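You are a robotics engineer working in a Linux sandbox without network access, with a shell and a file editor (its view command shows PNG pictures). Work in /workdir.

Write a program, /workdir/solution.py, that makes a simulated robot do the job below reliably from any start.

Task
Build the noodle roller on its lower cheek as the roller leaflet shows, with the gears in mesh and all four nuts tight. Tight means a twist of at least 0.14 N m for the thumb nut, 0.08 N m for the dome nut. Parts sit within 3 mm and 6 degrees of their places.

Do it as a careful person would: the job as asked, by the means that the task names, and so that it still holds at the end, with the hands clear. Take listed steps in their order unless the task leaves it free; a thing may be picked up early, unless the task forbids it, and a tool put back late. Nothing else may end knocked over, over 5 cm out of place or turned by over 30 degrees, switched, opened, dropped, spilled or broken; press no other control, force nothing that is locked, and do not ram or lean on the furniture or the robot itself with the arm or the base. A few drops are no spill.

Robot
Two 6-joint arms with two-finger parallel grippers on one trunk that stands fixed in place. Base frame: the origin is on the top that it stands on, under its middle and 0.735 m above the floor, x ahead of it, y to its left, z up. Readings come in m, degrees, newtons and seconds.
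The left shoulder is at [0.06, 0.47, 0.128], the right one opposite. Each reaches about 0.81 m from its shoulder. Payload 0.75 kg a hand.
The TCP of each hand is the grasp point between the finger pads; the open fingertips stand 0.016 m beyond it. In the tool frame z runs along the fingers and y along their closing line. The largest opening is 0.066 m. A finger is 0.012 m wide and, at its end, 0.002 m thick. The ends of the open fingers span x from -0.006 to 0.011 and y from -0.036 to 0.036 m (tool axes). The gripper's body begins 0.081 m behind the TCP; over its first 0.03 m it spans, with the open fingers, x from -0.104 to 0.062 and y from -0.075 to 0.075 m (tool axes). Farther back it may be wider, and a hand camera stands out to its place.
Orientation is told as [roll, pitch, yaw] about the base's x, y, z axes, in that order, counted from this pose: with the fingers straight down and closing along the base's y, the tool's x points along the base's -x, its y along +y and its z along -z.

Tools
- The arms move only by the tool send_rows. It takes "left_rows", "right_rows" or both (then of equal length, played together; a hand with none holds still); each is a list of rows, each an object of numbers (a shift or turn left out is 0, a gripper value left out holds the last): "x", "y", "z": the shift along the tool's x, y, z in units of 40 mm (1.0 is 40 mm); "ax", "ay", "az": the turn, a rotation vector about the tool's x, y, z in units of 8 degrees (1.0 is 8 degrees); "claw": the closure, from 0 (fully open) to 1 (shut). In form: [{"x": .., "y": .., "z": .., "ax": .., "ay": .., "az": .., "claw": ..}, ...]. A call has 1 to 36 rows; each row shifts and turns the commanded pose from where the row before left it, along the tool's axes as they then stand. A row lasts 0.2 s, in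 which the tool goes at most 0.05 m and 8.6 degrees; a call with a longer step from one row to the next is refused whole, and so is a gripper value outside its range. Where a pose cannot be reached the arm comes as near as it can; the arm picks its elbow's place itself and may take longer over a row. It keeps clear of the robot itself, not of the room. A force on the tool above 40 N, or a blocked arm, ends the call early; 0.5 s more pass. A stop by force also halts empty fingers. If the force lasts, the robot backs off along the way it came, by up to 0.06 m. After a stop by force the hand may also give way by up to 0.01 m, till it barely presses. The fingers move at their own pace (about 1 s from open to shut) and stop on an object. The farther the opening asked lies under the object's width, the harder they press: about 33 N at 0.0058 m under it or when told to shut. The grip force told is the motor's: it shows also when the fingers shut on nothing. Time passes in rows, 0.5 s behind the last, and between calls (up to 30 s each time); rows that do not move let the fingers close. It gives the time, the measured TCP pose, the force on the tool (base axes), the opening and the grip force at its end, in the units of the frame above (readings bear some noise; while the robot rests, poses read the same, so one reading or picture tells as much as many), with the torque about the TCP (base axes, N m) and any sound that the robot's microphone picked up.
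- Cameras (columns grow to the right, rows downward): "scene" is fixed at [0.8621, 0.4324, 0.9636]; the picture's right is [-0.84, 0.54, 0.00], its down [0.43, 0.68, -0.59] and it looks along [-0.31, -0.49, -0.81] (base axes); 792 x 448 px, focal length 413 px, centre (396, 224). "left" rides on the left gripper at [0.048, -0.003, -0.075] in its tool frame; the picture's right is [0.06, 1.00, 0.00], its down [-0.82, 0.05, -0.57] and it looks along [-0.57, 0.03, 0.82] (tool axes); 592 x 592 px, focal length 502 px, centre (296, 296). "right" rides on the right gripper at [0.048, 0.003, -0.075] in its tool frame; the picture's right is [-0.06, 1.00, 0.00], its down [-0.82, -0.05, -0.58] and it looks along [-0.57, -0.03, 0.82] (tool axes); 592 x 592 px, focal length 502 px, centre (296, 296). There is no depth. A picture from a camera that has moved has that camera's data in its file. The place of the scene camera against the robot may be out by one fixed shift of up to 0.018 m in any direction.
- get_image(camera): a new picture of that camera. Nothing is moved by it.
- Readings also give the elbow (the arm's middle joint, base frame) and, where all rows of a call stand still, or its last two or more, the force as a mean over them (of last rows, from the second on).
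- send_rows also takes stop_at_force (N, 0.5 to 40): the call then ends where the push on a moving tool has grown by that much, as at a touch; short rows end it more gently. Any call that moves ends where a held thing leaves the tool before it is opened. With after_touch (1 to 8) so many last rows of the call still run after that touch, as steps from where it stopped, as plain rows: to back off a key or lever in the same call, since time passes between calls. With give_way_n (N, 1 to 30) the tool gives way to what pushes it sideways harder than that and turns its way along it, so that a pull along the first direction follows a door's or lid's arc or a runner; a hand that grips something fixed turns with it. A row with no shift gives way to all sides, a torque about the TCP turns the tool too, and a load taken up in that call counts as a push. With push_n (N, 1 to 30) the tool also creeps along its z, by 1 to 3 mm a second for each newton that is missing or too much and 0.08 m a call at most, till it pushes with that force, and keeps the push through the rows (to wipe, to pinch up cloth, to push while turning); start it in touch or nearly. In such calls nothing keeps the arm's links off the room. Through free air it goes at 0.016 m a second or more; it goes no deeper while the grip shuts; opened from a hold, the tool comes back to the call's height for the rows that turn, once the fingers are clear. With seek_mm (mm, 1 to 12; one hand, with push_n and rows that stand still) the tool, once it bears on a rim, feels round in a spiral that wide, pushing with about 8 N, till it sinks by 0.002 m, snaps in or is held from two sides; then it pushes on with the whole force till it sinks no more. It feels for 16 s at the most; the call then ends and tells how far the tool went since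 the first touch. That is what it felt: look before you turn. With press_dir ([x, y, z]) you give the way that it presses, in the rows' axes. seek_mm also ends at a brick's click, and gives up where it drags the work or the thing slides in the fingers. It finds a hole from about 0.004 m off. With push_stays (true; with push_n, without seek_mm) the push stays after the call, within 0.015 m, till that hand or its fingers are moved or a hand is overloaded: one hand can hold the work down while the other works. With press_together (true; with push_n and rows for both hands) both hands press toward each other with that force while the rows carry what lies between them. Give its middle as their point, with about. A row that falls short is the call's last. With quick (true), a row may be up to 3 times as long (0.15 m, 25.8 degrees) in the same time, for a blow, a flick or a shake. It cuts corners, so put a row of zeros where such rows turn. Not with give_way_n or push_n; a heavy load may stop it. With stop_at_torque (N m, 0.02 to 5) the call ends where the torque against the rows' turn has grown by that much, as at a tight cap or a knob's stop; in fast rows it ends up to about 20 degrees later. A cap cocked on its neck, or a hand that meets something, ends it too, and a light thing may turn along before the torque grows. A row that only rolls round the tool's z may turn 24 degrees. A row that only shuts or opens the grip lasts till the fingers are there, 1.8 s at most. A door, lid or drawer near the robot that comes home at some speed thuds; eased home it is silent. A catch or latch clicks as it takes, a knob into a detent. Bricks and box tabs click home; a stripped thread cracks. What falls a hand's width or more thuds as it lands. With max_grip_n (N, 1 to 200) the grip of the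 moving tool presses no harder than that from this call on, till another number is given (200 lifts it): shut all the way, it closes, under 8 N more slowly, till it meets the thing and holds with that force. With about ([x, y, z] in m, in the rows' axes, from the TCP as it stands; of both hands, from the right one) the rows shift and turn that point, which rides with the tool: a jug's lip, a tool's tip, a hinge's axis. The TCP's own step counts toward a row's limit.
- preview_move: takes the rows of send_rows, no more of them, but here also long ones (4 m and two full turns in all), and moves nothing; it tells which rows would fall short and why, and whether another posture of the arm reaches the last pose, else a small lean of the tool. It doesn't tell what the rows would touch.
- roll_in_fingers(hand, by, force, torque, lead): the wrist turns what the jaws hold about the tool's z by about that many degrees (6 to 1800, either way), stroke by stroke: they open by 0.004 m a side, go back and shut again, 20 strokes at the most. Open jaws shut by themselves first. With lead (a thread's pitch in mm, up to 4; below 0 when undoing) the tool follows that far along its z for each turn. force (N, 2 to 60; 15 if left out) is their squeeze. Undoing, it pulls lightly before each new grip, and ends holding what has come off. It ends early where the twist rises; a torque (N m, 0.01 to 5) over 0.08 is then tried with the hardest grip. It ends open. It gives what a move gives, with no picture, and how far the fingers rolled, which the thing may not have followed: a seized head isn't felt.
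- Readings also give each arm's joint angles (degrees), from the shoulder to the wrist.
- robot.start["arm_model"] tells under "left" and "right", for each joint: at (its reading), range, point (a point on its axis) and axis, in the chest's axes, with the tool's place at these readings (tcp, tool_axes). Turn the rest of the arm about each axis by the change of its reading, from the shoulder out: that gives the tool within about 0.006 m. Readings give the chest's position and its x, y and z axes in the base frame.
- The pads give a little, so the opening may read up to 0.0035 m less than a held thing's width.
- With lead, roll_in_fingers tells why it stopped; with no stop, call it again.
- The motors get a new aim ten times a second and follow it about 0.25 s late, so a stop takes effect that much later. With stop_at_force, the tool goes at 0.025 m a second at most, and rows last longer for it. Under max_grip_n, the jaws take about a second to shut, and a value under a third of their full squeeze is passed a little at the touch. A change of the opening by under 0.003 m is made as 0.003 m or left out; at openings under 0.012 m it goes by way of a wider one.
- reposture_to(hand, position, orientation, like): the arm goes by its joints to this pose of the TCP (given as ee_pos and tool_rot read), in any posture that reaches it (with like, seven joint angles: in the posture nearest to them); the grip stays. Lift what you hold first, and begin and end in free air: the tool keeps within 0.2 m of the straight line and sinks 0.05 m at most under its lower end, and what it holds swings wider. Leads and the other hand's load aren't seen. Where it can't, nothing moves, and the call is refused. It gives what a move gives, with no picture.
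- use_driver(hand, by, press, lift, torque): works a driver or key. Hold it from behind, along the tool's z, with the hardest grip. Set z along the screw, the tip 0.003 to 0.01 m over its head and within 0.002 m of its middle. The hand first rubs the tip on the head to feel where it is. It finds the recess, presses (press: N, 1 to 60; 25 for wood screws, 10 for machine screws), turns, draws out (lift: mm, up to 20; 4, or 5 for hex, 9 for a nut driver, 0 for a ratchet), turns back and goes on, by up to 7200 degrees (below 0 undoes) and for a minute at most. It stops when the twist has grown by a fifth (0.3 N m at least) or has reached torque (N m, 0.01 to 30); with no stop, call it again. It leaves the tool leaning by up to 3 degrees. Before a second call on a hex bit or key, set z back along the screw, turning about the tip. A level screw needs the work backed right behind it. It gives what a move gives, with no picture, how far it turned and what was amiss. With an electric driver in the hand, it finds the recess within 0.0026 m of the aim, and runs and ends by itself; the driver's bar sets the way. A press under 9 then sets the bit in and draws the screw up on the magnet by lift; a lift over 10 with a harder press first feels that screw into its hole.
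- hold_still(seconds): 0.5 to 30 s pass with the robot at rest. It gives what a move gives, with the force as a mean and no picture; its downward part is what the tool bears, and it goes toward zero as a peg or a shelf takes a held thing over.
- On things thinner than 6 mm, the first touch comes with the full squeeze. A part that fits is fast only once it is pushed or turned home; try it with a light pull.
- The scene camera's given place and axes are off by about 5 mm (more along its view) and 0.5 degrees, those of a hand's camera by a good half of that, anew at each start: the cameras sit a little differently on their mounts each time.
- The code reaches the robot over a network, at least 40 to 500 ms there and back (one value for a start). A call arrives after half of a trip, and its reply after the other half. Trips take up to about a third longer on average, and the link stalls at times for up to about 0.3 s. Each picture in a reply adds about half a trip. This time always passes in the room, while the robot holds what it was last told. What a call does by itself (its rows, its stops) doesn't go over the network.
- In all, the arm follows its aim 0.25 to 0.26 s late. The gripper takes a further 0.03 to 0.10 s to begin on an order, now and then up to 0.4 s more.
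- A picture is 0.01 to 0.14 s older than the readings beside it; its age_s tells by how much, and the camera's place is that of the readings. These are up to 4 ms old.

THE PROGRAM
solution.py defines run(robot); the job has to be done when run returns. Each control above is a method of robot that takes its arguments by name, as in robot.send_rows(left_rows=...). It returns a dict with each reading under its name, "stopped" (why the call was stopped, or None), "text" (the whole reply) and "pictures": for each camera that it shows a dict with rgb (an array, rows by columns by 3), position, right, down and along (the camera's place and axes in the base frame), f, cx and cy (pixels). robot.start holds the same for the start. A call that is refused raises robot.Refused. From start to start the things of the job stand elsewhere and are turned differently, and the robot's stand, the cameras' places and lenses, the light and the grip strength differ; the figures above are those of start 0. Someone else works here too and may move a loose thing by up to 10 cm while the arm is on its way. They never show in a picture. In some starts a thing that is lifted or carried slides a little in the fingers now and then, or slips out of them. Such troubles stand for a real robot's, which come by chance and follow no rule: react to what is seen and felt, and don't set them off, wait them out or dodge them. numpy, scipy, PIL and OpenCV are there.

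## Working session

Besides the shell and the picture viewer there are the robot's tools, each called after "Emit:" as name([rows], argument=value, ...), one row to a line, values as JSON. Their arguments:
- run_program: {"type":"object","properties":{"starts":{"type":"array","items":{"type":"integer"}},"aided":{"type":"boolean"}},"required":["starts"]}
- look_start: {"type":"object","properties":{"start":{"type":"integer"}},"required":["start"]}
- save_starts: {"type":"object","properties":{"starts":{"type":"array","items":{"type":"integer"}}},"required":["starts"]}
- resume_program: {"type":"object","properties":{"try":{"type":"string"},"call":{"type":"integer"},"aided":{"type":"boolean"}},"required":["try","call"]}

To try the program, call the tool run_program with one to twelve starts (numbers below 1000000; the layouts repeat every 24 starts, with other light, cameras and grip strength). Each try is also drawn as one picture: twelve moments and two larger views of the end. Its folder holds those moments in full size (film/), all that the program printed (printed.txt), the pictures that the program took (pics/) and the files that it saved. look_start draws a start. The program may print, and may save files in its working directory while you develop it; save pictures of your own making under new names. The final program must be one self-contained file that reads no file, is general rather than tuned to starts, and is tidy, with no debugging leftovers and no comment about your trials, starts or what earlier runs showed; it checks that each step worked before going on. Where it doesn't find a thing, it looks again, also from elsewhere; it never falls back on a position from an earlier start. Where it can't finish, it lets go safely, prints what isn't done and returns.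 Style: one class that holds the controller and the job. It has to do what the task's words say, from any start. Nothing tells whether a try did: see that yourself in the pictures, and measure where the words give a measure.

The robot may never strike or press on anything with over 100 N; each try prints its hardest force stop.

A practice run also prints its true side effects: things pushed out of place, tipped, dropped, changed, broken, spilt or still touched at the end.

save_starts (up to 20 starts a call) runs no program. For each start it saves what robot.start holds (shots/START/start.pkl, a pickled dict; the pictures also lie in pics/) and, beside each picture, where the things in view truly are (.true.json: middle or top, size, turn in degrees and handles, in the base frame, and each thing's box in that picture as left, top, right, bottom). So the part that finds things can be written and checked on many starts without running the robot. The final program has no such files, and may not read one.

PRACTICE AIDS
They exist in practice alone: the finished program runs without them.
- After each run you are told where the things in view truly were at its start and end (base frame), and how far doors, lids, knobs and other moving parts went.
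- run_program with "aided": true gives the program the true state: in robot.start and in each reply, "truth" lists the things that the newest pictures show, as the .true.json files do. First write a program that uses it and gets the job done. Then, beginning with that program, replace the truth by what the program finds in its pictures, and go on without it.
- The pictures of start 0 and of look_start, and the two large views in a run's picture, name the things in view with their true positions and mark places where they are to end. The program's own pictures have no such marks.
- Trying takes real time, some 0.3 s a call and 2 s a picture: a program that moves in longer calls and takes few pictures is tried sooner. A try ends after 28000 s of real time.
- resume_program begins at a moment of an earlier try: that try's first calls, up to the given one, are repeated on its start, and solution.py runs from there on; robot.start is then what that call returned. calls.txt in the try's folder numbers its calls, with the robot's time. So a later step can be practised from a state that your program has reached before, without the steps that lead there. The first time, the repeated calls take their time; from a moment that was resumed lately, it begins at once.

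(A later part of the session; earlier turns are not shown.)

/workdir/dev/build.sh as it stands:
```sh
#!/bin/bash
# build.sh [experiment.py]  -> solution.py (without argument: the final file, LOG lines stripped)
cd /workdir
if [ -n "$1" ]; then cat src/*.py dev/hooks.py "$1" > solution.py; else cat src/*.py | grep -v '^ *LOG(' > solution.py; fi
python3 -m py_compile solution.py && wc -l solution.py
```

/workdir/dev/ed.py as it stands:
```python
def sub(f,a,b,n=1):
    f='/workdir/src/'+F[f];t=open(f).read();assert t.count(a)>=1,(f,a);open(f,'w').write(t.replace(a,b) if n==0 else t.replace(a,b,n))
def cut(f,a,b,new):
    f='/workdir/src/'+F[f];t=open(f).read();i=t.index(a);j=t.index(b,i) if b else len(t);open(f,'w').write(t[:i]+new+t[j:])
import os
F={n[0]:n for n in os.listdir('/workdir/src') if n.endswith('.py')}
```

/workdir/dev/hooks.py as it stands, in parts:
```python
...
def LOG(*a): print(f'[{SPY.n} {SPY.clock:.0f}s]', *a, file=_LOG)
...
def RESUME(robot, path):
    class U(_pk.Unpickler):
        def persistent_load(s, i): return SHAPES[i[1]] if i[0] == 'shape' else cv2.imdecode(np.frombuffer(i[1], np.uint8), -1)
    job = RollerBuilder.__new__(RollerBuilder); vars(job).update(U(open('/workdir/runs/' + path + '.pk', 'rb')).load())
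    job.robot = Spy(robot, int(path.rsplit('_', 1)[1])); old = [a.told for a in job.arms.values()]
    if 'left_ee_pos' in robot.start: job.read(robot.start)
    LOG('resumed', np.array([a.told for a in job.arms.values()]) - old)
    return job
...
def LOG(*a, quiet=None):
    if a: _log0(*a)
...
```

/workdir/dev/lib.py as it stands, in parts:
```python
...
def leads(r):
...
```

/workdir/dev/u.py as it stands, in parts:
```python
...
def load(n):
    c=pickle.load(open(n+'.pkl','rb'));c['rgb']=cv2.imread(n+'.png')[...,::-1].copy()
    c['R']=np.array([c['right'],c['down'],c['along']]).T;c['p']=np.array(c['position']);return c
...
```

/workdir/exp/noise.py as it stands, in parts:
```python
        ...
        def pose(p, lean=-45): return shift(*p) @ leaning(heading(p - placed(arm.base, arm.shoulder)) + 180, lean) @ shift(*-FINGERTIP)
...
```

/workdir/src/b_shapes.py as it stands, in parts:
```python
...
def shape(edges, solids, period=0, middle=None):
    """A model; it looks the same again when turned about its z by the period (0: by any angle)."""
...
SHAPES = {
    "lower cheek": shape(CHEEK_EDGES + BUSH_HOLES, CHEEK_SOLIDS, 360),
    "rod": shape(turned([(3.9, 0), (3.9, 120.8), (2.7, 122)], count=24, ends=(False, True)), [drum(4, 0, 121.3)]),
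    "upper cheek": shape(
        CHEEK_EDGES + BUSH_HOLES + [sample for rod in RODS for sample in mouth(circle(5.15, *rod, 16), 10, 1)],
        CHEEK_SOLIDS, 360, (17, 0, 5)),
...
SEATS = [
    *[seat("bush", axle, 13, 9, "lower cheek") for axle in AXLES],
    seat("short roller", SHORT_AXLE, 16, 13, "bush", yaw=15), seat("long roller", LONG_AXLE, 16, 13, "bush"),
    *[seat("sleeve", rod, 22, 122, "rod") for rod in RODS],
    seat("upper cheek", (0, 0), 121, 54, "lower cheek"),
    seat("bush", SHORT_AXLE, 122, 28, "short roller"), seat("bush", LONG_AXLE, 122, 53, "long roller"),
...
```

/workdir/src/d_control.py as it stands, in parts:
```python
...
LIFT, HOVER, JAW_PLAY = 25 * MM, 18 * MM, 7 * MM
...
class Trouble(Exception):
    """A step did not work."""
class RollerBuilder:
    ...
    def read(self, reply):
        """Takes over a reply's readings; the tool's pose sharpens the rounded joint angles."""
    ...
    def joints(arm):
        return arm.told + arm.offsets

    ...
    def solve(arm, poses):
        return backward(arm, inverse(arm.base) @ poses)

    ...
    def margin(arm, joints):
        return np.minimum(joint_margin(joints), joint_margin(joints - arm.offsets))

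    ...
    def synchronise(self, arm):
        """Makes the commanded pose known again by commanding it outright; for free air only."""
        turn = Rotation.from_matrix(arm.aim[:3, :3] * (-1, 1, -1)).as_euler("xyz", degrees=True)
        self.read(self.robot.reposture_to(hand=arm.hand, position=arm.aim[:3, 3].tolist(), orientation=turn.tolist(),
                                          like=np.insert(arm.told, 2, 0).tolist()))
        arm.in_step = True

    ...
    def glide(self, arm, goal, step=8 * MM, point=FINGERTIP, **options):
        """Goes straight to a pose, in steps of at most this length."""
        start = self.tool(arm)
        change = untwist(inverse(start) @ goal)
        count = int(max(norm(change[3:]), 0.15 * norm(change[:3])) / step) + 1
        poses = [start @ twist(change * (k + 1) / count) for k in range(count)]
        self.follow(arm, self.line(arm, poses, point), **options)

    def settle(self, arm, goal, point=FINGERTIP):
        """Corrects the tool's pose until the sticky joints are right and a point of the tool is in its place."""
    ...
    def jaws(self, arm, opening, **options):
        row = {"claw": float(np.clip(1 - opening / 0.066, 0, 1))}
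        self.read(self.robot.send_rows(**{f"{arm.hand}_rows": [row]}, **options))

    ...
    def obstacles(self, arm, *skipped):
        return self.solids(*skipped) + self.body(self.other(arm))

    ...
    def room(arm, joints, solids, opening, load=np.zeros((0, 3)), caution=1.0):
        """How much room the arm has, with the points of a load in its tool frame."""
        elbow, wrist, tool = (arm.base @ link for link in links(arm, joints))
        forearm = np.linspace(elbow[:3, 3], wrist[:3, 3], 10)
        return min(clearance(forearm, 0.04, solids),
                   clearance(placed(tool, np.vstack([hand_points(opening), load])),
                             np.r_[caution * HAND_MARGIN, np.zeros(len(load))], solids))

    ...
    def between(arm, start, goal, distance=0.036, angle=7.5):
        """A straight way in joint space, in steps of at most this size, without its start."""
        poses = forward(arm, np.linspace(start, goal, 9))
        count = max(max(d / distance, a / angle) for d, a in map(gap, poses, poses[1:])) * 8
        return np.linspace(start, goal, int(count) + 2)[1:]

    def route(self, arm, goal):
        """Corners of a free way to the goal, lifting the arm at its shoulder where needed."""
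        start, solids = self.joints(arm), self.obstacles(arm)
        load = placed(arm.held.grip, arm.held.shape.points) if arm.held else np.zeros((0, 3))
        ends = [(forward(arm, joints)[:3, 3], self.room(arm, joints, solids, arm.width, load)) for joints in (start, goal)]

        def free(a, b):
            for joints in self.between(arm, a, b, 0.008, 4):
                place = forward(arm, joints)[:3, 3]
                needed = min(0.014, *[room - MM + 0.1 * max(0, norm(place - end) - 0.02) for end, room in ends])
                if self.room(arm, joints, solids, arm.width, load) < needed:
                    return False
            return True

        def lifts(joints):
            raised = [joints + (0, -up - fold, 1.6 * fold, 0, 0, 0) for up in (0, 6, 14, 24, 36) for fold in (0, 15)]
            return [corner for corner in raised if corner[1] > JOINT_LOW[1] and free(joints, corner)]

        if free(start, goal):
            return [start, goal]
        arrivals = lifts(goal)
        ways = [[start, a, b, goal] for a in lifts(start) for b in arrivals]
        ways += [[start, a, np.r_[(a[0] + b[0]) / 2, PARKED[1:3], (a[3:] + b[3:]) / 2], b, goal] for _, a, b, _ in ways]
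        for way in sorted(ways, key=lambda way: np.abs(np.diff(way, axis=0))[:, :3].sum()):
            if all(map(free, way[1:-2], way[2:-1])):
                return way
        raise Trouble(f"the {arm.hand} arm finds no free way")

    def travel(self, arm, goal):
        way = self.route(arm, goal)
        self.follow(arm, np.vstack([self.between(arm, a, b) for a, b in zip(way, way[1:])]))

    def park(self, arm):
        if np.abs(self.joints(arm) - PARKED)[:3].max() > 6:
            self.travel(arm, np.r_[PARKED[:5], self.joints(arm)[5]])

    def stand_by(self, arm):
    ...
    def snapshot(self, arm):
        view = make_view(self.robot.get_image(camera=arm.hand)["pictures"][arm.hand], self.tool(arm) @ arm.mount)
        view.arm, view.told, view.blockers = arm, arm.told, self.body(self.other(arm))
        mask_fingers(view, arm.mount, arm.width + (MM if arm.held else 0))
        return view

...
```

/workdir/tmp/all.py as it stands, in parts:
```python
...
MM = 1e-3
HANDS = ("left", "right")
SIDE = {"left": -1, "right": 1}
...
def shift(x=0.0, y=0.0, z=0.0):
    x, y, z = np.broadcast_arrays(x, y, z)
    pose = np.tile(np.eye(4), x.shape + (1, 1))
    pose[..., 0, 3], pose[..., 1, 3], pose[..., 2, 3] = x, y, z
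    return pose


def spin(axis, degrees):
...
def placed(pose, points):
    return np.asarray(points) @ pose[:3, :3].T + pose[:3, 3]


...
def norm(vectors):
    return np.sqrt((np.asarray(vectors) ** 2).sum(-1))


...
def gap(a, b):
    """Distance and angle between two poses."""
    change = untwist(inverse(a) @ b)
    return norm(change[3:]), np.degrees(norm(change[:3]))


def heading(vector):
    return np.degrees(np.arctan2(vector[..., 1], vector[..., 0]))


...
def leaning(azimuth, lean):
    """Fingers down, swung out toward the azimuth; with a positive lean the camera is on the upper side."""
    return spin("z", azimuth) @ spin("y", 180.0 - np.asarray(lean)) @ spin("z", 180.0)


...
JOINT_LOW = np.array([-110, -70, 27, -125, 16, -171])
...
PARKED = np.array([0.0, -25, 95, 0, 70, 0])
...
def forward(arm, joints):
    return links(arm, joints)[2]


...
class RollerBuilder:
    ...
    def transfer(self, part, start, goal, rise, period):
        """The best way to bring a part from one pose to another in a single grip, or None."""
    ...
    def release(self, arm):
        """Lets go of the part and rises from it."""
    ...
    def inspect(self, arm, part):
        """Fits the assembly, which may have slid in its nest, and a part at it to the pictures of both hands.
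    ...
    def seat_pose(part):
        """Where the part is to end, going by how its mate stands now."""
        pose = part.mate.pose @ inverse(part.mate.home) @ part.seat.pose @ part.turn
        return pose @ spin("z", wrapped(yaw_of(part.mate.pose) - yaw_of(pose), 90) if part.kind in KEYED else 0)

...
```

Emit:
run_program(starts=[14,13,21,1], aided=true)

```text
start 14: the program ran to its end; ended at 261 s after 172 calls; force stops 0; side effects: nr nut0 is still touched; picture: runs/015_start14/film.png
truly, at the start (base frame, m): bush middle [0.626, -0.154, 0.02], turned -146.0 degrees; bush middle [0.353, 0.037, 0.02], turned 26.0 degrees; bush middle [0.608, 0.154, 0.02], turned -40.0 degrees; upper cheek middle [0.435, 0.342, 0.031], turned 97.0 degrees; bush middle [0.585, -0.251, 0.02], turned 154.0 degrees; spacer sleeve middle [0.394, -0.122, 0.062], turned 97.0 degrees; short roller middle [0.5, -0.21, 0.081], turned 97.0 degrees; spacer sleeve middle [0.408, -0.241, 0.062], turned 97.0 degrees; gear middle [0.336, 0.143, 0.017], turned -91.0 degrees; long roller middle [0.49, -0.13, 0.094], turned 97.0 degrees; gear middle [0.549, 0.172, 0.017], turned -43.0 degrees; spacer sleeve middle [0.401, -0.181, 0.062], turned 97.0 degrees; crank middle [0.55, 0.101, 0.031], turned 98.0 degrees; thumb nut middle [0.408, 0.223, 0.02], turned 3.0 degrees; thumb nut middle [0.493, 0.503, 0.008], turned -77.0 degrees; thumb nut middle [0.605, 0.324, 0.02], turned -77.0 degrees
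truly, at the end (base frame, m): bush middle [0.626, -0.154, 0.02], turned -146.0 degrees; bush middle [0.353, 0.037, 0.02], turned 26.0 degrees; bush middle [0.608, 0.154, 0.02], turned -40.0 degrees; upper cheek middle [0.435, 0.341, 0.031], turned 97.0 degrees; bush middle [0.586, -0.251, 0.02], turned 154.0 degrees; spacer sleeve middle [0.394, -0.122, 0.062], turned 97.0 degrees; short roller middle [0.5, -0.21, 0.081], turned 97.0 degrees; spacer sleeve middle [0.408, -0.241, 0.062], turned 97.0 degrees; gear middle [0.336, 0.142, 0.017], turned -91.0 degrees; long roller middle [0.491, -0.13, 0.094], turned 97.0 degrees; gear middle [0.549, 0.172, 0.017], turned -43.0 degrees; spacer sleeve middle [0.401, -0.181, 0.062], turned 97.0 degrees; crank middle [0.55, 0.101, 0.031], turned 98.0 degrees; thumb nut middle [0.4, 0.134, 0.141], turned 31.0 degrees; thumb nut middle [0.493, 0.503, 0.008], turned -77.0 degrees; thumb nut middle [0.605, 0.323, 0.02], turned -77.0 degrees

start 13: the program ran to its end; ended at 146 s after 93 calls; force stops 0; side effects: none; picture: runs/015_start13/film.png
truly, at the start (base frame, m): bush middle [0.569, -0.207, 0.02], turned -103.0 degrees; bush middle [0.577, -0.024, 0.02], turned -68.0 degrees; bush middle [0.497, -0.2, 0.02], turned -102.0 degrees; upper cheek middle [0.465, 0.219, 0.031], turned 87.0 degrees; bush middle [0.393, -0.255, 0.02], turned -48.0 degrees; spacer sleeve middle [0.348, -0.231, 0.062], turned 87.0 degrees; short roller middle [0.438, -0.336, 0.081], turned 87.0 degrees; spacer sleeve middle [0.343, -0.351, 0.062], turned 87.0 degrees; gear middle [0.364, 0.081, 0.017], turned 107.0 degrees; long roller middle [0.442, -0.256, 0.094], turned 87.0 degrees; gear middle [0.514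, -0.129, 0.017], turned 172.0 degrees; spacer sleeve middle [0.345, -0.291, 0.062], turned 87.0 degrees; crank middle [0.624, 0.126, 0.031], turned -153.0 degrees; thumb nut middle [0.563, -0.075, 0.02], turned -113.0 degrees; thumb nut middle [0.382, 0.193, 0.02], turned -176.0 degrees; thumb nut middle [0.364, 0.351, 0.014], turned -178.0 degrees
truly, at the end (base frame, m): bush middle [0.569, -0.207, 0.02], turned -103.0 degrees; bush middle [0.577, -0.024, 0.02], turned -68.0 degrees; bush middle [0.497, -0.2, 0.02], turned -102.0 degrees; upper cheek middle [0.465, 0.219, 0.031], turned 87.0 degrees; bush middle [0.393, -0.255, 0.02], turned -48.0 degrees; spacer sleeve middle [0.348, -0.231, 0.062], turned 87.0 degrees; short roller middle [0.438, -0.336, 0.081], turned 87.0 degrees; spacer sleeve middle [0.343, -0.351, 0.062], turned 87.0 degrees; gear middle [0.364, 0.081, 0.017], turned 107.0 degrees; long roller middle [0.442, -0.256, 0.094], turned 87.0 degrees; gear middle [0.514, -0.129, 0.017], turned 172.0 degrees; spacer sleeve middle [0.345, -0.291, 0.062], turned 87.0 degrees; crank middle [0.624, 0.126, 0.031], turned -153.0 degrees; thumb nut middle [0.563, -0.075, 0.02], turned -113.0 degrees; thumb nut middle [0.382, 0.193, 0.02], turned -176.0 degrees; thumb nut middle [0.364, 0.351, 0.014], turned -178.0 degrees

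start 21: the program ran to its end; ended at 201 s after 119 calls; force stops 0; side effects: none; picture: runs/015_start21/film.png
truly, at the start (base frame, m): bush middle [0.527, -0.196, 0.02], turned -90.0 degrees; bush middle [0.358, -0.372, 0.02], turned -72.0 degrees; bush middle [0.637, 0.065, 0.02], turned -92.0 degrees; upper cheek middle [0.52, 0.242, 0.031], turned 86.0 degrees; bush middle [0.503, -0.382, 0.02], turned 38.0 degrees; spacer sleeve middle [0.391, -0.205, 0.062], turned 86.0 degrees; short roller middle [0.478, -0.311, 0.081], turned 86.0 degrees; spacer sleeve middle [0.382, -0.324, 0.062], turned 86.0 degrees; gear middle [0.631, 0.166, 0.017], turned 94.0 degrees; long roller middle [0.484, -0.232, 0.094], turned 86.0 degrees; gear middle [0.642, -0.097, 0.017], turned -160.0 degrees; spacer sleeve middle [0.386, -0.265, 0.062], turned 86.0 degrees; crank middle [0.576, -0.022, 0.031], turned 45.0 degrees; thumb nut middle [0.53, 0.368, 0.011], turned -159.0 degrees; thumb nut middle [0.392, 0.101, 0.02], turned 31.0 degrees; thumb nut middle [0.438, 0.331, 0.02], turned 81.0 degrees
truly, at the end (base frame, m): bush middle [0.527, -0.196, 0.02], turned -90.0 degrees; bush middle [0.441, -0.004, 0.021], turned -40.0 degrees; bush middle [0.637, 0.065, 0.02], turned -92.0 degrees; upper cheek middle [0.52, 0.242, 0.031], turned 86.0 degrees; bush middle [0.503, -0.382, 0.02], turned 38.0 degrees; spacer sleeve middle [0.391, -0.205, 0.062], turned 86.0 degrees; short roller middle [0.478, -0.311, 0.081], turned 86.0 degrees; spacer sleeve middle [0.382, -0.324, 0.062], turned 86.0 degrees; gear middle [0.631, 0.166, 0.017], turned 94.0 degrees; long roller middle [0.484, -0.232, 0.094], turned 86.0 degrees; gear middle [0.642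, -0.097, 0.017], turned -160.0 degrees; spacer sleeve middle [0.386, -0.265, 0.062], turned 86.0 degrees; crank middle [0.576, -0.022, 0.031], turned 45.0 degrees; thumb nut middle [0.53, 0.368, 0.011], turned -160.0 degrees; thumb nut middle [0.392, 0.101, 0.02], turned 31.0 degrees; thumb nut middle [0.438, 0.331, 0.02], turned 81.0 degrees

start 1: the program ran to its end; ended at 184 s after 133 calls; force stops 0; side effects: nr bush0 is still touched; picture: runs/015_start1/film.png
truly, at the start (base frame, m): bush middle [0.52, -0.375, 0.02], turned 162.0 degrees; bush middle [0.738, -0.352, 0.012], turned 85.0 degrees; bush middle [0.624, -0.357, 0.02], turned -108.0 degrees; upper cheek middle [0.552, 0.24, 0.031], turned 89.0 degrees; bush middle [0.513, -0.161, 0.02], turned -13.0 degrees; spacer sleeve middle [0.447, -0.213, 0.062], turned 89.0 degrees; short roller middle [0.54, -0.315, 0.081], turned 89.0 degrees; spacer sleeve middle [0.445, -0.333, 0.062], turned 89.0 degrees; gear middle [0.676, -0.049, 0.017], turned 55.0 degrees; long roller middle [0.542, -0.235, 0.094], turned 89.0 degrees; gear middle [0.476, 0.121, 0.017], turned -93.0 degrees; spacer sleeve middle [0.446, -0.273, 0.062], turned 89.0 degrees; crank middle [0.722, 0.189, 0.031], turned -91.0 degrees; thumb nut middle [0.655, 0.076, 0.02], turned 114.0 degrees; thumb nut middle [0.591, 0.115, 0.02], turned -179.0 degrees; thumb nut middle [0.635, 0.397, 0.008], turned 67.0 degrees
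truly, at the end (base frame, m): bush middle [0.517, -0.375, 0.04], turned 162.0 degrees; bush middle [0.738, -0.352, 0.012], turned 85.0 degrees; bush middle [0.624, -0.357, 0.02], turned -108.0 degrees; upper cheek middle [0.552, 0.24, 0.031], turned 89.0 degrees; bush middle [0.487, -0.009, 0.021], turned 25.0 degrees; spacer sleeve middle [0.447, -0.213, 0.062], turned 89.0 degrees; short roller middle [0.54, -0.315, 0.081], turned 89.0 degrees; spacer sleeve middle [0.445, -0.333, 0.062], turned 89.0 degrees; gear middle [0.676, -0.049, 0.017], turned 55.0 degrees; long roller middle [0.542, -0.235, 0.094], turned 89.0 degrees; gear middle [0.476, 0.121, 0.017], turned -93.0 degrees; spacer sleeve middle [0.446, -0.273, 0.062], turned 89.0 degrees; crank middle [0.722, 0.189, 0.031], turned -91.0 degrees; thumb nut middle [0.655, 0.076, 0.02], turned 114.0 degrees; thumb nut middle [0.591, 0.115, 0.02], turned -179.0 degrees; thumb nut middle [0.635, 0.397, 0.008], turned 67.0 degrees
```

```bash
cd /workdir; dev/lg 015_start14 170
```

```text
91 []
96 pick thumb nut left 0 [-0.1 -0.9 0] 0.52
103 grip thumb nut [0 -1.3 0 -1. 0.2 1.2] 0.6 0.0256
107 see [0 -0.3 0 0.4 0 -0.9] 0.6 A [0.1 0 0 0 0 0.5] O [0.1 -0.6 0] M [0 0]
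112 low 7 0 0 [0.2 -0.4 14.3]
113 low 1 2 1.0 [0.8 -0.4 10.2]
115 see [0 -0.8 0 0.1 0 -0.1] 0.6 A [0 0 -0.2 0.2 -0.1 0.4] O [0 -0.6 0] M [0 0]
115 [([0.141, 0.157], 156.0, 2)]
116 roll 45 [1.7 0 8.1] Tz 0.130 lag -0.7 0.0254
118 see [0 0.8 0 0.2 0 0] 0.6 A [0.1 0.1 -0.5 0.9 -0.1 0.8] O [0 -0.7 0] M [0 -0.1]
118 h 7.7 [([0.139, 0.155], 113.0, 0)]
119 roll 45 [0.9 0.3 7.3] Tz 0.190 lag -0.6 0.0254
121 see [0 0.2 0 0 0 0] 0.6 A [0 0 -0.4 0.5 0 0.6] O [0.2 -0.7 0] M [0 0]
121 h 7.5 [([0.139, 0.154], 69.0, 0)]
122 roll 45 [1.2 0.6 7.0] Tz 0.090 lag -0.5 0.0254
124 see [0 -1.1 0 0.2 0 0] 0.6 A [0 0 -0.7 0.7 0 0.2] O [0.3 -0.7 -0.2] M [0.1 0.1]
124 h 7.5 [([0.138, 0.153], 24.0, 0)]
125 roll 45 [1.6 0.4 7.1] Tz 0.100 lag -0.5 0.0254
127 see [0 -1.5 0 0 0 -0.1] 0.6 A [0 0 -0.7 0.8 -0.1 0.6] O [0.4 -0.5 0] M [0 0]
127 h 7.0 [([0.138, 0.153], -20.0, 0)]
128 roll 45 [0.8 0.7 7.2] Tz 0.160 lag -0.6 0.0254
130 see [0 -0.9 0 0 0 -0.1] 0.6 A [0 0.1 -0.5 0.1 0.5 0.7] O [0.4 -0.6 -0.1] M [0 0]
130 h 6.9 [([0.138, 0.153], -64.0, 0)]
131 roll 45 [1.3 0.8 6.5] Tz 0.120 lag -0.2 0.0254
133 see [0 -0.9 0 0 0 0.3] 0.6 A [0 0 -0.9 0.5 0.3 0.7] O [0 -0.5 0] M [0.1 0]
133 h 6.8 [([0.138, 0.153], -109.0, 0)]
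134 roll 45 [1.3 0.8 6.9] Tz 0.130 lag -0.7 0.0254
136 see [0 -1.1 0 0 0 0] 0.6 A [0 0.1 -0.7 0.6 0.3 0.4] O [0.1 -0.4 -0.1] M [0.2 0.1]
136 h 7.0 [([0.138, 0.153], -153.0, 0)]
140 see [-0.1 -0.1 0 0.2 -0.2 -0.5] 0.5 A [0 0.1 -0.8 0.3 0.6 0.2] O [0.2 -0.4 -0.6] M [0.1 0]
140 free [-0.6 0.2 6.8] 1.5190595317661857 [([0.138, 0.153], -153.0, 0)]
142 roll -315 [2.5 -3.5 8.1] Tz -0.090 lag 0.4 0.0353
145 roll 315 [3.6 -2.2 6.8] Tz 0.160 lag -0.6 0.0259
149 see [0.5 0.2 0 2.2 -0.2 2.0] 0.4 A [0 0 0 -0.5 -0.4 0.3] O [0.1 -0.7 -0.2] M [0.1 0]
149 free [1.8 -0.8 9.5] 0.4384282562346154 [([0.137, 0.152], -107.0, 0)]
151 roll -315 [2.8 -2.7 8.6] Tz -0.090 lag 0.5 0.0349
154 roll 315 [3.6 -2.4 7.8] Tz 0.090 lag -0.6 0.0252
158 see [0.2 -0.1 0 1.5 0 -0.3] 0.3 A [0 0 0 0.1 -1.1 0.3] O [0 -0.7 -0.3] M [0.1 0]
158 free [1.8 -0.8 7.7] 0.34831748062298384 [([0.136, 0.151], -61.0, 0)]
160 roll -315 [4.0 -2.7 8.1] Tz -0.090 lag 0.5 0.0353
163 roll 315 [4.2 -2.2 7.0] Tz 0.130 lag -0.7 0.0259
167 see [0.5 0.7 0 1.7 0 -0.4] 0.4 A [0 0 -0.6 0.4 -1.5 0.4] O [0 -0.9 -0.3] M [0.1 0]
167 free [1.3 -0.6 6.7] 0.9985392277123651 [([0.134, 0.149], -14.0, 0)]
169 roll -315 [4.1 -2.6 7.1] Tz -0.150 lag 0.8 0.0349
172 roll 315 [4.2 -2.1 5.8] Tz 0.140 lag -0.5 0.0252
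```

```bash
cd /workdir && for s in 13 21 1; do dev/lg 015_start$s 170 | grep -vE "^ +(~|\^)|File|^ [a-z]+\.|^ (raise|if|plan|p\.)"; done; python3 dev/trace.py 015_start14 104 163 1 | grep -v img | sed -E 's/ T \[[^]]*\]//; s/cmd- \[[^]]*\]//'
```

```text
91 []
93 Traceback (most recent call last):
 way = self.route(arm, goal)
<run_path>.Trouble: the right arm finds no free way

92 []
97 pick bush right -36 [-0.6 1.8 0] 0.88
103 grip bush [-0.4 1.4 0 1.2 0 0.2] 0.8 0.0235
107 see [-0.1 -0.1 0 0.2 0 -0.1] 0.8 A [0.2 0 -0.1 -0.8 1.0 1.5] O [-0.8 1.8 0.2] M [-0.1 0.3]
111 low 8 0 0 [-0.2 0.9 8.3]
112 low 2 2 1.3 [-0.6 -1.9 3.3]
113 low 8 0 0 [0 -0.5 1.1]
118 see [0.6 0.1 0 0.7 0.3 -1.6] 0.7 A [0.4 0.2 0.4 -0.5 0 0.8] O [0.2 1.1 -0.4] M [0 0]
118 seated bush [0.1 0 0] yaw -0.7
119 Traceback (most recent call last):
 way = self.route(arm, goal)
<run_path>.Trouble: the right arm finds no free way

92 []
97 pick bush right -57 [-0.5 0.2 0] 0.80
107 grip bush [0.1 0 0 -0.6 0 -0.1] 0.8 0.0237
111 see [0 0 0 0.4 0 -0.1] 0.7 A [0.2 0 0.2 -0.6 0.5 0.1] O [-0.9 0.3 -0.6] M [-0.1 0]
115 low 8 0 0 [-0.3 -0.3 1.1]
120 see [0.1 -0.7 0 0.2 0 -1.8] 0.9 A [0.2 0.1 0.2 -0.7 0.7 0] O [-1.0 0.6 -0.8] M [0 0]
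120 seated bush [0.5 -0.1 -0.1] yaw 0.3
124 pick bush right -54 [-0.9 -0.5 0] 0.82
133 grip bush [0.2 0.5 0 0.1 0 -0.1] 0.6 0.0239
133 Traceback (most recent call last):
 way = self.route(arm, goal)
<run_path>.Trouble: the right arm finds no free way

104 l 25 tip [0.1 64.0 166.1]  lead [0.26 -0.25 -1.47 0.09 0.36 0.50] F [-5.3 7.2 -3.6] w25.6 q [42.97 20.92 69.82 4.40 86.93 157.31]
105 l 2 tip [-1.0 65.8 154.3]  lead [-0.13 0.24 -1.39 -0.01 0.77 0.29] F [1.0 -1.2 2.5] w25.6 q [42.94 20.97 71.99 4.36 85.22 157.32]
108 l 1 tip [0.2 62.5 150.2]  lead [-0.19 -0.15 -1.25 0.10 0.20 0.25] F [-1.5 2.4 1.8] w25.6 q [42.98 21.44 72.05 4.59 84.34 157.44]
109 l 1 tip [1.4 63.3 154.0]  lead [-0.07 -1.34 -1.14 -0.10 0.45 0.18] F [7.0 -6.7 -0.6] w25.6 q [42.90 21.03 71.99 4.38 84.29 157.43]
110 l 1 tip [0.3 63.0 151.1]  lead [-0.18 -0.14 -1.21 0.18 0.39 -0.03] F [-3.2 3.7 -0.5] w25.6 q [42.93 21.37 72.01 4.60 84.45 157.43]
111 l 1 tip [0.3 63.9 152.2]  lead [-0.13 -1.51 -0.91 -0.04 -0.13 0.09] F [1.7 -3.3 -2.4] w25.6 q [42.91 21.40 71.73 4.49 84.93 157.39]
112 l 3 tip [0.6 62.8 150.1]  lead [-0.16 -0.05 -0.07 0.15 -0.75 -0.00] F [-7.0 7.5 4.5] w25.6 q [42.92 21.62 71.80 4.60 84.62 157.43]
113 l 13 tip [1.2 62.8 146.0]  lead [0.14 -0.57 -0.56 0.37 -0.15 -0.15] F [-1.2 3.0 0.9] w25.6 q [43.10 22.41 71.32 4.08 85.10 157.81]
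116 l 6 tip [1.5 63.0 144.1]  lead [-0.42 -0.56 -0.63 0.17 -0.22 -0.74] F [-8.5 8.5 -2.2] w25.4 q [42.00 22.75 71.20 5.90 84.82 112.13]
119 l 6 tip [0.1 63.8 143.3]  lead [0.31 -0.20 -0.97 0.04 -0.03 -0.62] F [-6.8 10.0 -1.3] w25.4 q [42.32 24.16 69.09 5.31 86.92 67.90]
122 l 6 tip [0.4 64.7 142.9]  lead [0.33 -0.25 -0.83 0.24 -0.24 -0.52] F [-8.2 10.5 1.2] w25.4 q [42.80 24.97 67.87 4.51 87.90 23.74]
125 l 6 tip [1.2 65.3 143.0]  lead [0.30 -0.40 -0.51 0.26 -0.39 -0.52] F [-4.3 6.5 2.5] w25.4 q [43.73 26.09 66.10 2.90 89.81 -20.00]
128 l 6 tip [1.3 65.8 143.1]  lead [0.27 -1.55 -0.30 0.17 -0.49 -0.65] F [5.2 -6.2 3.5] w25.4 q [45.14 24.99 67.92 0.21 88.40 -63.08]
131 l 6 tip [2.7 65.2 142.7]  lead [0.31 -1.46 -0.52 0.17 -0.21 -0.25] F [4.5 -4.0 2.6] w25.4 q [45.70 21.92 72.93 -1.17 83.11 -107.16]
134 l 6 tip [2.7 64.1 142.7]  lead [-0.47 -1.43 -0.43 0.43 -0.32 -0.76] F [4.1 -6.0 3.8] w25.4 q [44.66 18.81 77.79 0.81 77.58 -152.66]
137 l 1 tip [2.7 64.2 142.8]  lead [-0.11 -0.80 -1.11 -0.09 0.00 0.26] F [-5.7 6.5 -6.7] w25.4 q [44.61 18.85 77.69 0.90 77.72 -152.89]
138 l 1 tip [4.0 64.1 143.2]  lead [-0.11 -0.84 -1.02 0.19 0.13 -0.15] F [-3.3 4.6 -3.0] w35.3 q [44.61 18.88 77.60 0.62 77.59 -152.47]
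141 l 36 tip [2.3 60.3 144.4]  lead [0.33 -1.79 -0.19 -0.12 0.03 0.42] F [7.4 -7.7 1.9] w35.3 q [40.34 20.42 75.13 10.01 79.84 117.60]
142 l 5 tip [3.2 58.9 144.0]  lead [0.22 -1.86 -0.16 -0.14 0.22 0.49] F [6.8 -6.2 1.7] w35.3 q [42.29 18.02 78.91 6.22 75.09 159.12]
143 l 1 tip [2.8 59.3 143.9]  lead [0.03 -1.85 -0.17 0.28 0.10 0.09] F [4.4 -4.2 0.4] w25.9 q [42.48 18.01 78.91 5.80 75.22 159.53]
144 l 36 tip [6.9 64.3 143.1]  lead [0.61 -2.06 0.34 0.29 -0.36 -0.62] F [7.4 -7.8 2.6] w25.9 q [46.31 21.63 73.53 -3.36 81.70 -110.38]
145 l 5 tip [5.1 61.0 142.7]  lead [-0.40 -1.81 -0.11 0.29 0.29 -0.66] F [8.0 -10.4 0.3] w25.9 q [44.88 18.86 77.80 0.30 76.54 -151.58]
146 l 1 tip [4.9 61.1 143.0]  lead [-0.13 -0.80 -1.10 -0.09 -0.04 0.11] F [-7.0 8.9 0.5] w25.9 q [44.86 18.90 77.69 0.39 76.71 -151.65]
147 l 1 tip [5.9 60.8 143.1]  lead [-0.13 -0.80 -1.10 0.10 0.18 0.14] F [-4.3 5.3 -1.7] w34.9 q [44.86 18.90 77.69 0.20 76.49 -151.68]
150 l 36 tip [2.5 61.1 143.5]  lead [0.41 -1.87 -0.19 -0.10 -0.11 0.56] F [8.6 -7.7 1.1] w34.9 q [40.27 20.47 75.21 9.98 79.89 117.91]
151 l 5 tip [3.4 59.7 144.6]  lead [0.32 -1.86 -0.03 -0.19 -0.06 0.55] F [7.9 -8.0 1.7] w34.9 q [42.21 18.00 78.81 6.21 75.33 159.54]
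152 l 1 tip [2.0 59.4 144.7]  lead [0.13 -1.66 -0.30 -0.08 0.10 0.39] F [7.2 -7.7 2.1] w25.2 q [42.41 17.81 79.08 6.11 75.17 159.70]
153 l 36 tip [6.2 63.9 144.1]  lead [0.50 -2.24 0.16 0.23 -0.37 -0.66] F [6.8 -8.6 0.7] w25.2 q [46.41 21.59 73.39 -3.37 81.89 -110.09]
154 l 5 tip [5.1 60.9 143.7]  lead [-0.40 -2.10 -0.13 0.21 0.13 -0.67] F [3.4 -6.1 0.0] w25.2 q [44.89 18.92 77.52 0.31 76.83 -151.27]
155 l 1 tip [5.1 60.9 143.7]  lead [-0.14 -0.76 -1.22 -0.01 0.13 0.24] F [-5.6 6.4 -0.3] w25.2 q [44.88 18.92 77.52 0.32 76.83 -151.48]
156 l 1 tip [6.0 61.2 143.8]  lead [-0.15 -0.78 -1.19 0.22 0.17 0.12] F [-4.4 4.3 -3.2] w35.3 q [44.88 18.94 77.49 0.09 76.79 -151.36]
159 l 36 tip [2.0 58.6 143.2]  lead [0.23 -2.16 0.04 -0.24 0.05 0.55] F [8.6 -7.8 1.4] w35.3 q [40.46 20.72 74.91 10.09 79.82 118.24]
160 l 5 tip [4.6 59.6 144.0]  lead [0.39 -2.01 -0.04 -0.10 0.15 0.59] F [7.2 -7.1 1.6] w35.3 q [42.16 18.12 78.72 6.08 75.23 159.83]
161 l 1 tip [3.1 59.0 144.1]  lead [0.12 -1.81 -0.33 0.08 0.38 0.39] F [6.6 -7.4 1.3] w25.9 q [42.43 17.93 79.01 5.91 75.00 160.03]
162 l 36 tip [6.0 63.9 143.1]  lead [0.51 -2.08 0.34 0.25 -0.43 -0.57] F [7.0 -5.1 3.2] w25.9 q [46.40 21.70 73.41 -3.29 81.90 -109.89]
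163 l 5 tip [5.7 61.0 142.9]  lead [-0.39 -1.72 -0.29 0.40 0.61 -0.77] F [6.5 -7.9 0.4] w25.9 q [44.90 18.80 77.89 0.12 76.32 -150.86]
```

```bash
cd /workdir && cat > tmp/t5.py <<'EOF'
exec(open('/workdir/dev/lib.py').read())
from scipy.stats import kurtosis
R=['runs/011_start13','runs/011_start11','runs/014_start10','runs/015_start21','runs/015_start1','runs/015_start14']+sorted(glob.glob('runs/010*'))
A,b,meta=[],[],[]
for r in R:
    X=leads(r)
    for h in HANDS:
        Y=[x for x in X if x.h==h]
        e=np.array([x.c[4]-x.q[4]-170*x.g[4]-.13*np.clip((x.q[4]-x.q0[4])/.1,-1,1) for x in Y]);e-=np.median(e)
        for i in range(1,len(Y)):
            x,p=Y[i],Y[i-1];A.append(np.r_[np.clip(x.c-x.c0,-5,5),np.clip(x.c-p.c,-5,5),e[i-1]]);b.append(e[i]);meta.append((x.n,x.q[2],gap(forward(x.a,x.c),forward(x.a,p.c))[0]*1e3,gap(forward(x.a,x.c),forward(x.a,x.c0))[0]*1e3))
A,b,m=np.array(A),np.array(b),np.array(meta)
def st(n,k): print(n,k.sum(),'mad %.2f sd %.2f p95 %.2f'%(1.48*np.median(abs(b[k])),b[k].std(),np.percentile(abs(b[k]),95)))
for lo,hi in((0,3),(3,10),(10,25),(25,60),(60,999)): st(f'dist{lo}-{hi}',(m[:,2]>lo)&(m[:,2]<=hi))
for lo,hi in((0,45),(45,60),(60,80),(80,100),(100,199)): st(f'elbow{lo}-{hi}',(m[:,1]>lo)&(m[:,1]<=hi))
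for k in (m[:,2]<40,m[:,2]>=40):
    c=least_squares(lambda c:A[k]@c-b[k],np.zeros(13),loss='soft_l1',f_scale=.3).x;print(c,b[k].std(),(A[k]@c-b[k]).std())
EOF
python3 tmp/t5.py
```

```text
dist0-3 110 mad 0.24 sd 0.26 p95 0.52
dist3-10 200 mad 0.23 sd 0.25 p95 0.49
dist10-25 113 mad 0.23 sd 0.24 p95 0.48
dist25-60 117 mad 0.34 sd 0.29 p95 0.56
dist60-999 731 mad 0.30 sd 0.33 p95 0.61
elbow0-45 69 mad 0.53 sd 0.59 p95 1.14
elbow45-60 145 mad 0.26 sd 0.33 p95 0.66
elbow60-80 350 mad 0.31 sd 0.32 p95 0.57
elbow80-100 470 mad 0.25 sd 0.25 p95 0.46
elbow100-199 237 mad 0.23 sd 0.25 p95 0.49
[-0.08  0.07  0.15 -0.04  0.19  0.03 -0.   -0.02 -0.05  0.01 -0.08 -0.    0.15] 0.26033035940059096 0.24136881864431114
[ 0.    0.02  0.01 -0.    0.05  0.   -0.01  0.   -0.01 -0.   -0.02 -0.    0.11] 0.32898831646169924 0.31598546463537547
```

```bash
cd /workdir && cat >> dev/lib.py <<'EOF'
def state(path):
    class U(pickle.Unpickler):
        def persistent_load(s, i): return SHAPES[i[1]] if i[0] == 'shape' else cv2.imdecode(np.frombuffer(i[1], np.uint8), -1)
    if 'state' not in path: path=max(glob.glob(f'/workdir/runs/{path}/state_*.pk'),key=lambda f:int(f[:-3].rsplit('_',1)[1]))[14:-3]
    job = RollerBuilder.__new__(RollerBuilder); vars(job).update(U(open('/workdir/runs/' + path + '.pk', 'rb')).load());return job
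EOF
grep -B1 -A1 "job\.\|self\.travel" runs/015_start13/log.txt runs/015_start1/log.txt | grep -E "self\.|job\." | cut -c1-170
cat > tmp/t6.py <<'EOF'
exec(open('/workdir/dev/lib.py').read())
job=state('015_start13');st=SEATS[0]
p=[p for p in job.parts if hasattr(p,'seat')][0]
plan=job.transfer(p,p.pose,job.seat_pose(p),st.depth+HOVER,0);a=plan.arm;print(plan.cost,plan.lean,p.pose[:3,3]*1e3)
g=job.solve(a,shift(z=LIFT)@p.pose@plan.tool);S=job.obstacles(a);print(g,job.joints(a))
print(job.room(a,job.joints(a),S,a.width))
for up,fold in((0,0),(2,0),(4,0),(6,0),(14,0),(24,0),(0,5),(0,15),(6,15),(14,15)):
    q=g+(0,-up-fold,1.6*fold,0,0,0);r=[job.room(a,q,[s],a.width) for s in S];print(up,fold,min(r)*1e3,S[np.argmin(r)].pose[:3,3]*1e3,(a.base@forward(a,q))[:3,3]*1e3)
EOF
python3 tmp/t6.py
```

```text
runs/015_start13/log.txt:    p.turn = plan.turn; job.pick(p, plan); job.insert(plan.arm)
runs/015_start13/log.txt:    self.travel(arm, self.solve(arm, shift(z=LIFT) @ part.pose @ plan.tool))
runs/015_start1/log.txt:    p.turn = plan.turn; job.pick(p, plan); job.insert(plan.arm)
runs/015_start1/log.txt:    self.travel(arm, self.solve(arm, shift(z=depth + HOVER) @ self.seat_pose(part) @ inverse(part.grip)))
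13.350718659950246 -57 [  11.07 -211.97   12.  ]
[ 57.83  17.29 121.14 -69.85  62.86 132.03] [  0.06 -25.35  95.14  -0.22  69.88 -49.46]
0.015
0 0 2.607710157799522 [ -35.  -250.    61.5] [   3.97 -208.75   63.03]
2 0 3.614018422881689 [ -35.  -250.    61.5] [   4.97 -206.98   75.63]
4 0 5.436290903701946 [ -35.  -250.    61.5] [   5.75 -205.6    88.28]
6 0 4.660478169248305 [ -35.  -190.    61.5] [   6.32 -204.6   100.99]
14 0 15.0 [85.  0.  6.] [   6.39 -204.47  151.98]
24 0 15.0 [85.  0.  6.] [   1.58 -213.    214.93]
0 5 -10.591429760240455 [ -35.  -190.    61.5] [ -16.53 -245.08   64.01]
0 15 -4.074552943417795 [ -35.  -310.    61.5] [ -59.59 -321.35   62.34]
6 15 -3.95436074814017 [ -35.  -310.    61.5] [ -56.86 -316.52   86.79]
14 15 1.2581266643829774 [ -35.  -310.    61.5] [ -55.2  -313.58  120.03]
```

```bash
cd /workdir && python3 - <<'EOF'
exec(open('dev/ed.py').read())
cut('d','    def route(','    def travel(','''    def route(self, arm, goal):
        """Corners of a free way to the goal; where needed it rises straight up, and from there at the shoulder."""
        start, solids = self.joints(arm), self.obstacles(arm)
        load = placed(arm.held.grip, arm.held.shape.points) if arm.held else np.zeros((0, 3))

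        def room(joints):
            return self.room(arm, joints, solids, arm.width, load)

        def free(a, b):
            for joints in self.between(arm, a, b, 0.008, 4):
                place = forward(arm, joints)[:3, 3]
                if room(joints) < min(0.014, *[spare + 0.1 * max(0, norm(place - end) - 0.02) for end, spare in ends]):
                    return False
            return True

        def exits(joints, spare):
            column = [joints]
            for higher in self.solve(arm, shift(z=np.arange(1, 7) * 0.03) @ arm.base @ forward(arm, joints)):
                if self.margin(arm, higher) < 0 or room(higher) < spare - MM:
                    break
                column.append(higher)
            lifts = [column[-1] + (0, -up - fold, 1.6 * fold, 0, 0, 0) for up in (6, 14, 26) for fold in (0, 15)]
            return ([column[:count] for count in sorted({min(count, len(column)) for count in (1, 3, 5, 7)})]
                    + [column + [lift] for lift in lifts if lift[1] > JOINT_LOW[1] and free(column[-1], lift)])

        ends = [(forward(arm, joints)[:3, 3], room(joints) - MM) for joints in (start, goal)]
        arrivals = [way[::-1] for way in exits(goal, ends[1][1])]
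        ways = [(out, [], back) for out in exits(start, ends[0][1]) for back in arrivals]
        ways += [(out, [np.r_[middle[0], PARKED[1:3], middle[3:]]], back)
                 for out, _, back in ways for middle in [(out[-1] + back[0]) / 2]]
        for out, detour, back in sorted(ways, key=lambda way: np.abs(np.diff(sum(way, []), axis=0))[:, :3].sum()):
            if all(map(free, out[-1:] + detour, detour + back[:1])):
                return out + detour + back
        raise Trouble(f"the {arm.hand} arm finds no free way")

''')
EOF
cat > exp/roll.py <<'EOF'
def nut_truth(job, p):
    job.snapshot(job.arms['right'])
    return [(t['centre'], t['yaw'], t['tilt']) for t in SPY.truth or [] if t['name'] == p.kind and t['centre'][2] > .1]
def run(robot):
    try:
        job = RESUME(robot, '015_start14/state_172')
        arm = job.arms['left']; p = arm.held; job.release(arm)
        p.pose = shift(z=3 * MM) @ job.seat_pose(p); job.inspect(arm, p)
        for lean, bys in ((0, (-360, -720)), (15, (720, -720)), (28, (720,)), (20, (1800, 1800))):
            for by in bys:
                h = (p.pose - job.seat_pose(p))[2, 3]; LOG('h', h * 1e3, nut_truth(job, p))
                c = placed(job.seat_pose(p), (0, 0, h + 9.5 * MM))
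                tool = shift(*c) @ leaning(heading(c - placed(arm.base, arm.shoulder)) + 180, -lean) @ shift(z=-12 * MM)
                job.jaws(arm, .04); job.travel(arm, job.solve(arm, shift(z=20 * MM) @ tool)); job.glide(arm, shift(z=5 * MM) @ tool); job.settle(arm, tool)
                t0, q0 = SPY.clock, arm.told
                job.read(job.robot.roll_in_fingers(hand='left', by=by, force=6, lead=1.25 * np.sign(by), **({'torque': .2} if by > 0 else {})))
                LOG('lean', lean, by, 'took %.1f' % (SPY.clock - t0), arm.told - q0, (job.tool(arm) - tool)[:3, 3] * 1e3, arm.width, job.reply['left_torque'])
                job.jaws(arm, .04); arm.aim = arm.aim @ spin('z', SIDE[arm.hand] * (arm.told - q0)[5])
                job.glide(arm, shift(z=30 * MM) @ job.tool(arm), push=0); LOG('up', (job.tool(arm) - tool)[:3, 3] * 1e3)
                job.synchronise(arm); LOG('sync', (job.tool(arm) - tool)[:3, 3] * 1e3)
                p.pose = shift(z=h - (by if by < 999 else 900) / 360 * 1.25 * MM) @ job.seat_pose(p); job.inspect(arm, p)
        LOG(nut_truth(job, p))
    except Exception: LOG(_tb.format_exc())
EOF
dev/build.sh exp/roll.py
```

```text
1609 solution.py
```

Emit:
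resume_program(try="015_start14", call=172, aided=true)

```text
start 14: the program ran to its end; ended at 883 s after 97 calls; force stops 0; side effects: none; picture: runs/016_start14/film.png
truly, at the start (base frame, m): bush middle [0.626, -0.154, 0.02], turned -146.0 degrees; bush middle [0.353, 0.037, 0.02], turned 26.0 degrees; bush middle [0.608, 0.154, 0.02], turned -40.0 degrees; upper cheek middle [0.435, 0.342, 0.031], turned 97.0 degrees; bush middle [0.585, -0.251, 0.02], turned 154.0 degrees; spacer sleeve middle [0.394, -0.122, 0.062], turned 97.0 degrees; short roller middle [0.5, -0.21, 0.081], turned 97.0 degrees; spacer sleeve middle [0.408, -0.241, 0.062], turned 97.0 degrees; gear middle [0.336, 0.143, 0.017], turned -91.0 degrees; long roller middle [0.49, -0.13, 0.094], turned 97.0 degrees; gear middle [0.549, 0.172, 0.017], turned -43.0 degrees; spacer sleeve middle [0.401, -0.181, 0.062], turned 97.0 degrees; crank middle [0.55, 0.101, 0.031], turned 98.0 degrees; thumb nut middle [0.408, 0.223, 0.02], turned 3.0 degrees; thumb nut middle [0.493, 0.503, 0.008], turned -77.0 degrees; thumb nut middle [0.605, 0.324, 0.02], turned -77.0 degrees
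truly, at the end (base frame, m): bush middle [0.626, -0.154, 0.02], turned -146.0 degrees; bush middle [0.353, 0.036, 0.02], turned 26.0 degrees; bush middle [0.608, 0.153, 0.02], turned -40.0 degrees; upper cheek middle [0.435, 0.341, 0.031], turned 97.0 degrees; bush middle [0.586, -0.251, 0.02], turned 154.0 degrees; spacer sleeve middle [0.394, -0.122, 0.062], turned 97.0 degrees; short roller middle [0.5, -0.21, 0.081], turned 97.0 degrees; spacer sleeve middle [0.408, -0.241, 0.062], turned 97.0 degrees; gear middle [0.336, 0.142, 0.017], turned -91.0 degrees; long roller middle [0.491, -0.13, 0.094], turned 97.0 degrees; gear middle [0.549, 0.172, 0.017], turned -43.0 degrees; spacer sleeve middle [0.401, -0.181, 0.062], turned 97.0 degrees; crank middle [0.55, 0.101, 0.031], turned 98.0 degrees; thumb nut middle [0.398, 0.135, 0.139], turned -28.0 degrees; thumb nut middle [0.493, 0.503, 0.008], turned -77.0 degrees; thumb nut middle [0.605, 0.323, 0.02], turned -77.0 degrees
```

```bash
cd /workdir; ls runs | tail -1; dev/lg $(ls runs | tail -1) 400 | grep -v " see "; grep " h " runs/016*/log.txt | cut -c1-100; tail -1 runs/016*/log.txt
```

```text
016_start14
172 resumed [[0 0 0 0 0 0]
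 [0 0 0 0 0 0]]
178 h 2.2490982366459855 [([0.4, 0.134, 0.141], 31.0, 0)]
183 !! roll_in_fingers None ['fingers rolled: -66.0', 'strokes: 4']
183 lean 0 -360 took 74.7 [-0.1 1.0 1.1 0.4 -1.5 174.6] [1.1 -1.9 -15.1] 0.0661 [0.0, 0.0, 0]
185 up [0.3 -4.2 -3.6]
186 sync [0.6 -0.9 16.3]
189 h 2.5184813734417943 [([0.4, 0.134, 0.141], 95.0, 0)]
200 !! roll_in_fingers None ['fingers rolled: -76.0', 'strokes: 5']
200 lean 0 -720 took 102.9 [-0.1 0.8 -0.2 0.6 0.2 176.9] [-1.0 -0.8 -6.5] 0.0661 [0.0, 0.0, -0.1]
202 up [-5.2 0 23.5]
203 sync [-3.3 -0.1 23.3]
206 h 2.7311432635160617 [([0.398, 0.134, 0.141], 169.0, 0)]
214 !! roll_in_fingers the twist at the wrist rose to the torque asked for ['fingers rolled: 175.0', 'strokes: 4', 'stopped: the twist at the wrist rose to the torque asked for']
214 lean 15 720 took 63.8 [1.0 1.2 -0.5 -2.0 1.1 -122.5] [-2.2 -1.3 -7.1] 0.0661 [-0.1, -0.0, 0]
216 up [-4.5 -1.8 20.9]
217 sync [-3.7 -2.0 25.6]
220 h 2.0367572572379258 [([0.399, 0.134, 0.141], -36.0, 0)]
227 !! roll_in_fingers None ['fingers rolled: -126.0', 'strokes: 5']
227 lean 15 -720 took 80.4 [-1.2 1.8 1.0 3.3 -2.9 177.2] [3.5 -3.8 -18.4] 0.0661 [-0.0, -0.1, 0]
229 up [7.8 -6.3 -13.1]
230 sync [6.3 -1.1 11.8]
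233 h 2.4499016383958683 [([0.4, 0.135, 0.141], 93.0, 0)]
240 !! roll_in_fingers the twist at the wrist rose to the torque asked for ['fingers rolled: 54.0', 'strokes: 2', 'stopped: the twist at the wrist rose to the torque asked for']
240 lean 28 720 took 45.2 [1.2 1.0 0.8 -1.8 -2.2 -79.9] [-3.2 -6.8 -10.0] 0.0653 [-0.0, 0.0, 0]
242 up [-4.7 -8.6 4.0]
243 sync [-7.1 -8.1 18.5]
246 h 2.2973548462827678 [([0.398, 0.135, 0.141], 39.0, 0)]
252 !! roll_in_fingers None ['fingers rolled: 220.0', 'strokes: 7']
252 lean 20 1800 took 87.0 [1.1 1.9 -0.7 -1.8 -0.4 -174.3] [0.1 -6.5 -10.2] 0.0661 [0.0, -0.0, 0.1]
254 up [-1.7 -13.0 9.0]
255 sync [-2.2 -10.0 22.1]
258 h 1.3336234149077808 [([0.397, 0.135, 0.1], 116.0, 0)]
263 !! roll_in_fingers None ['fingers rolled: 152.0', 'strokes: 4']
263 lean 20 1800 took 64.4 [1.0 3. -0.5 -1.2 -1.8 -174.2] [2.0 -10.8 -19.4] 0.0655 [0.1, 0.0, 0]
265 up [2.9 -19.3 -0.9]
266 sync [0 -14.7 15.5]
269 [([0.398, 0.135, 0.139], -28.0, 0)]
[178 265s] h 2.2490982366459855 [([0.4, 0.134, 0.141], 31.0, 0)]
[189 352s] h 2.5184813734417943 [([0.4, 0.134, 0.141], 95.0, 0)]
[206 473s] h 2.7311432635160617 [([0.398, 0.134, 0.141], 169.0, 0)]
[220 553s] h 2.0367572572379258 [([0.399, 0.134, 0.141], -36.0, 0)]
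[233 646s] h 2.4499016383958683 [([0.4, 0.135, 0.141], 93.0, 0)]
[246 707s] h 2.2973548462827678 [([0.398, 0.135, 0.141], 39.0, 0)]
[258 805s] h 1.3336234149077808 [([0.397, 0.135, 0.14], 116.0, 0)]
[269 882s] [([0.398, 0.135, 0.139], -28.0, 0)]
```

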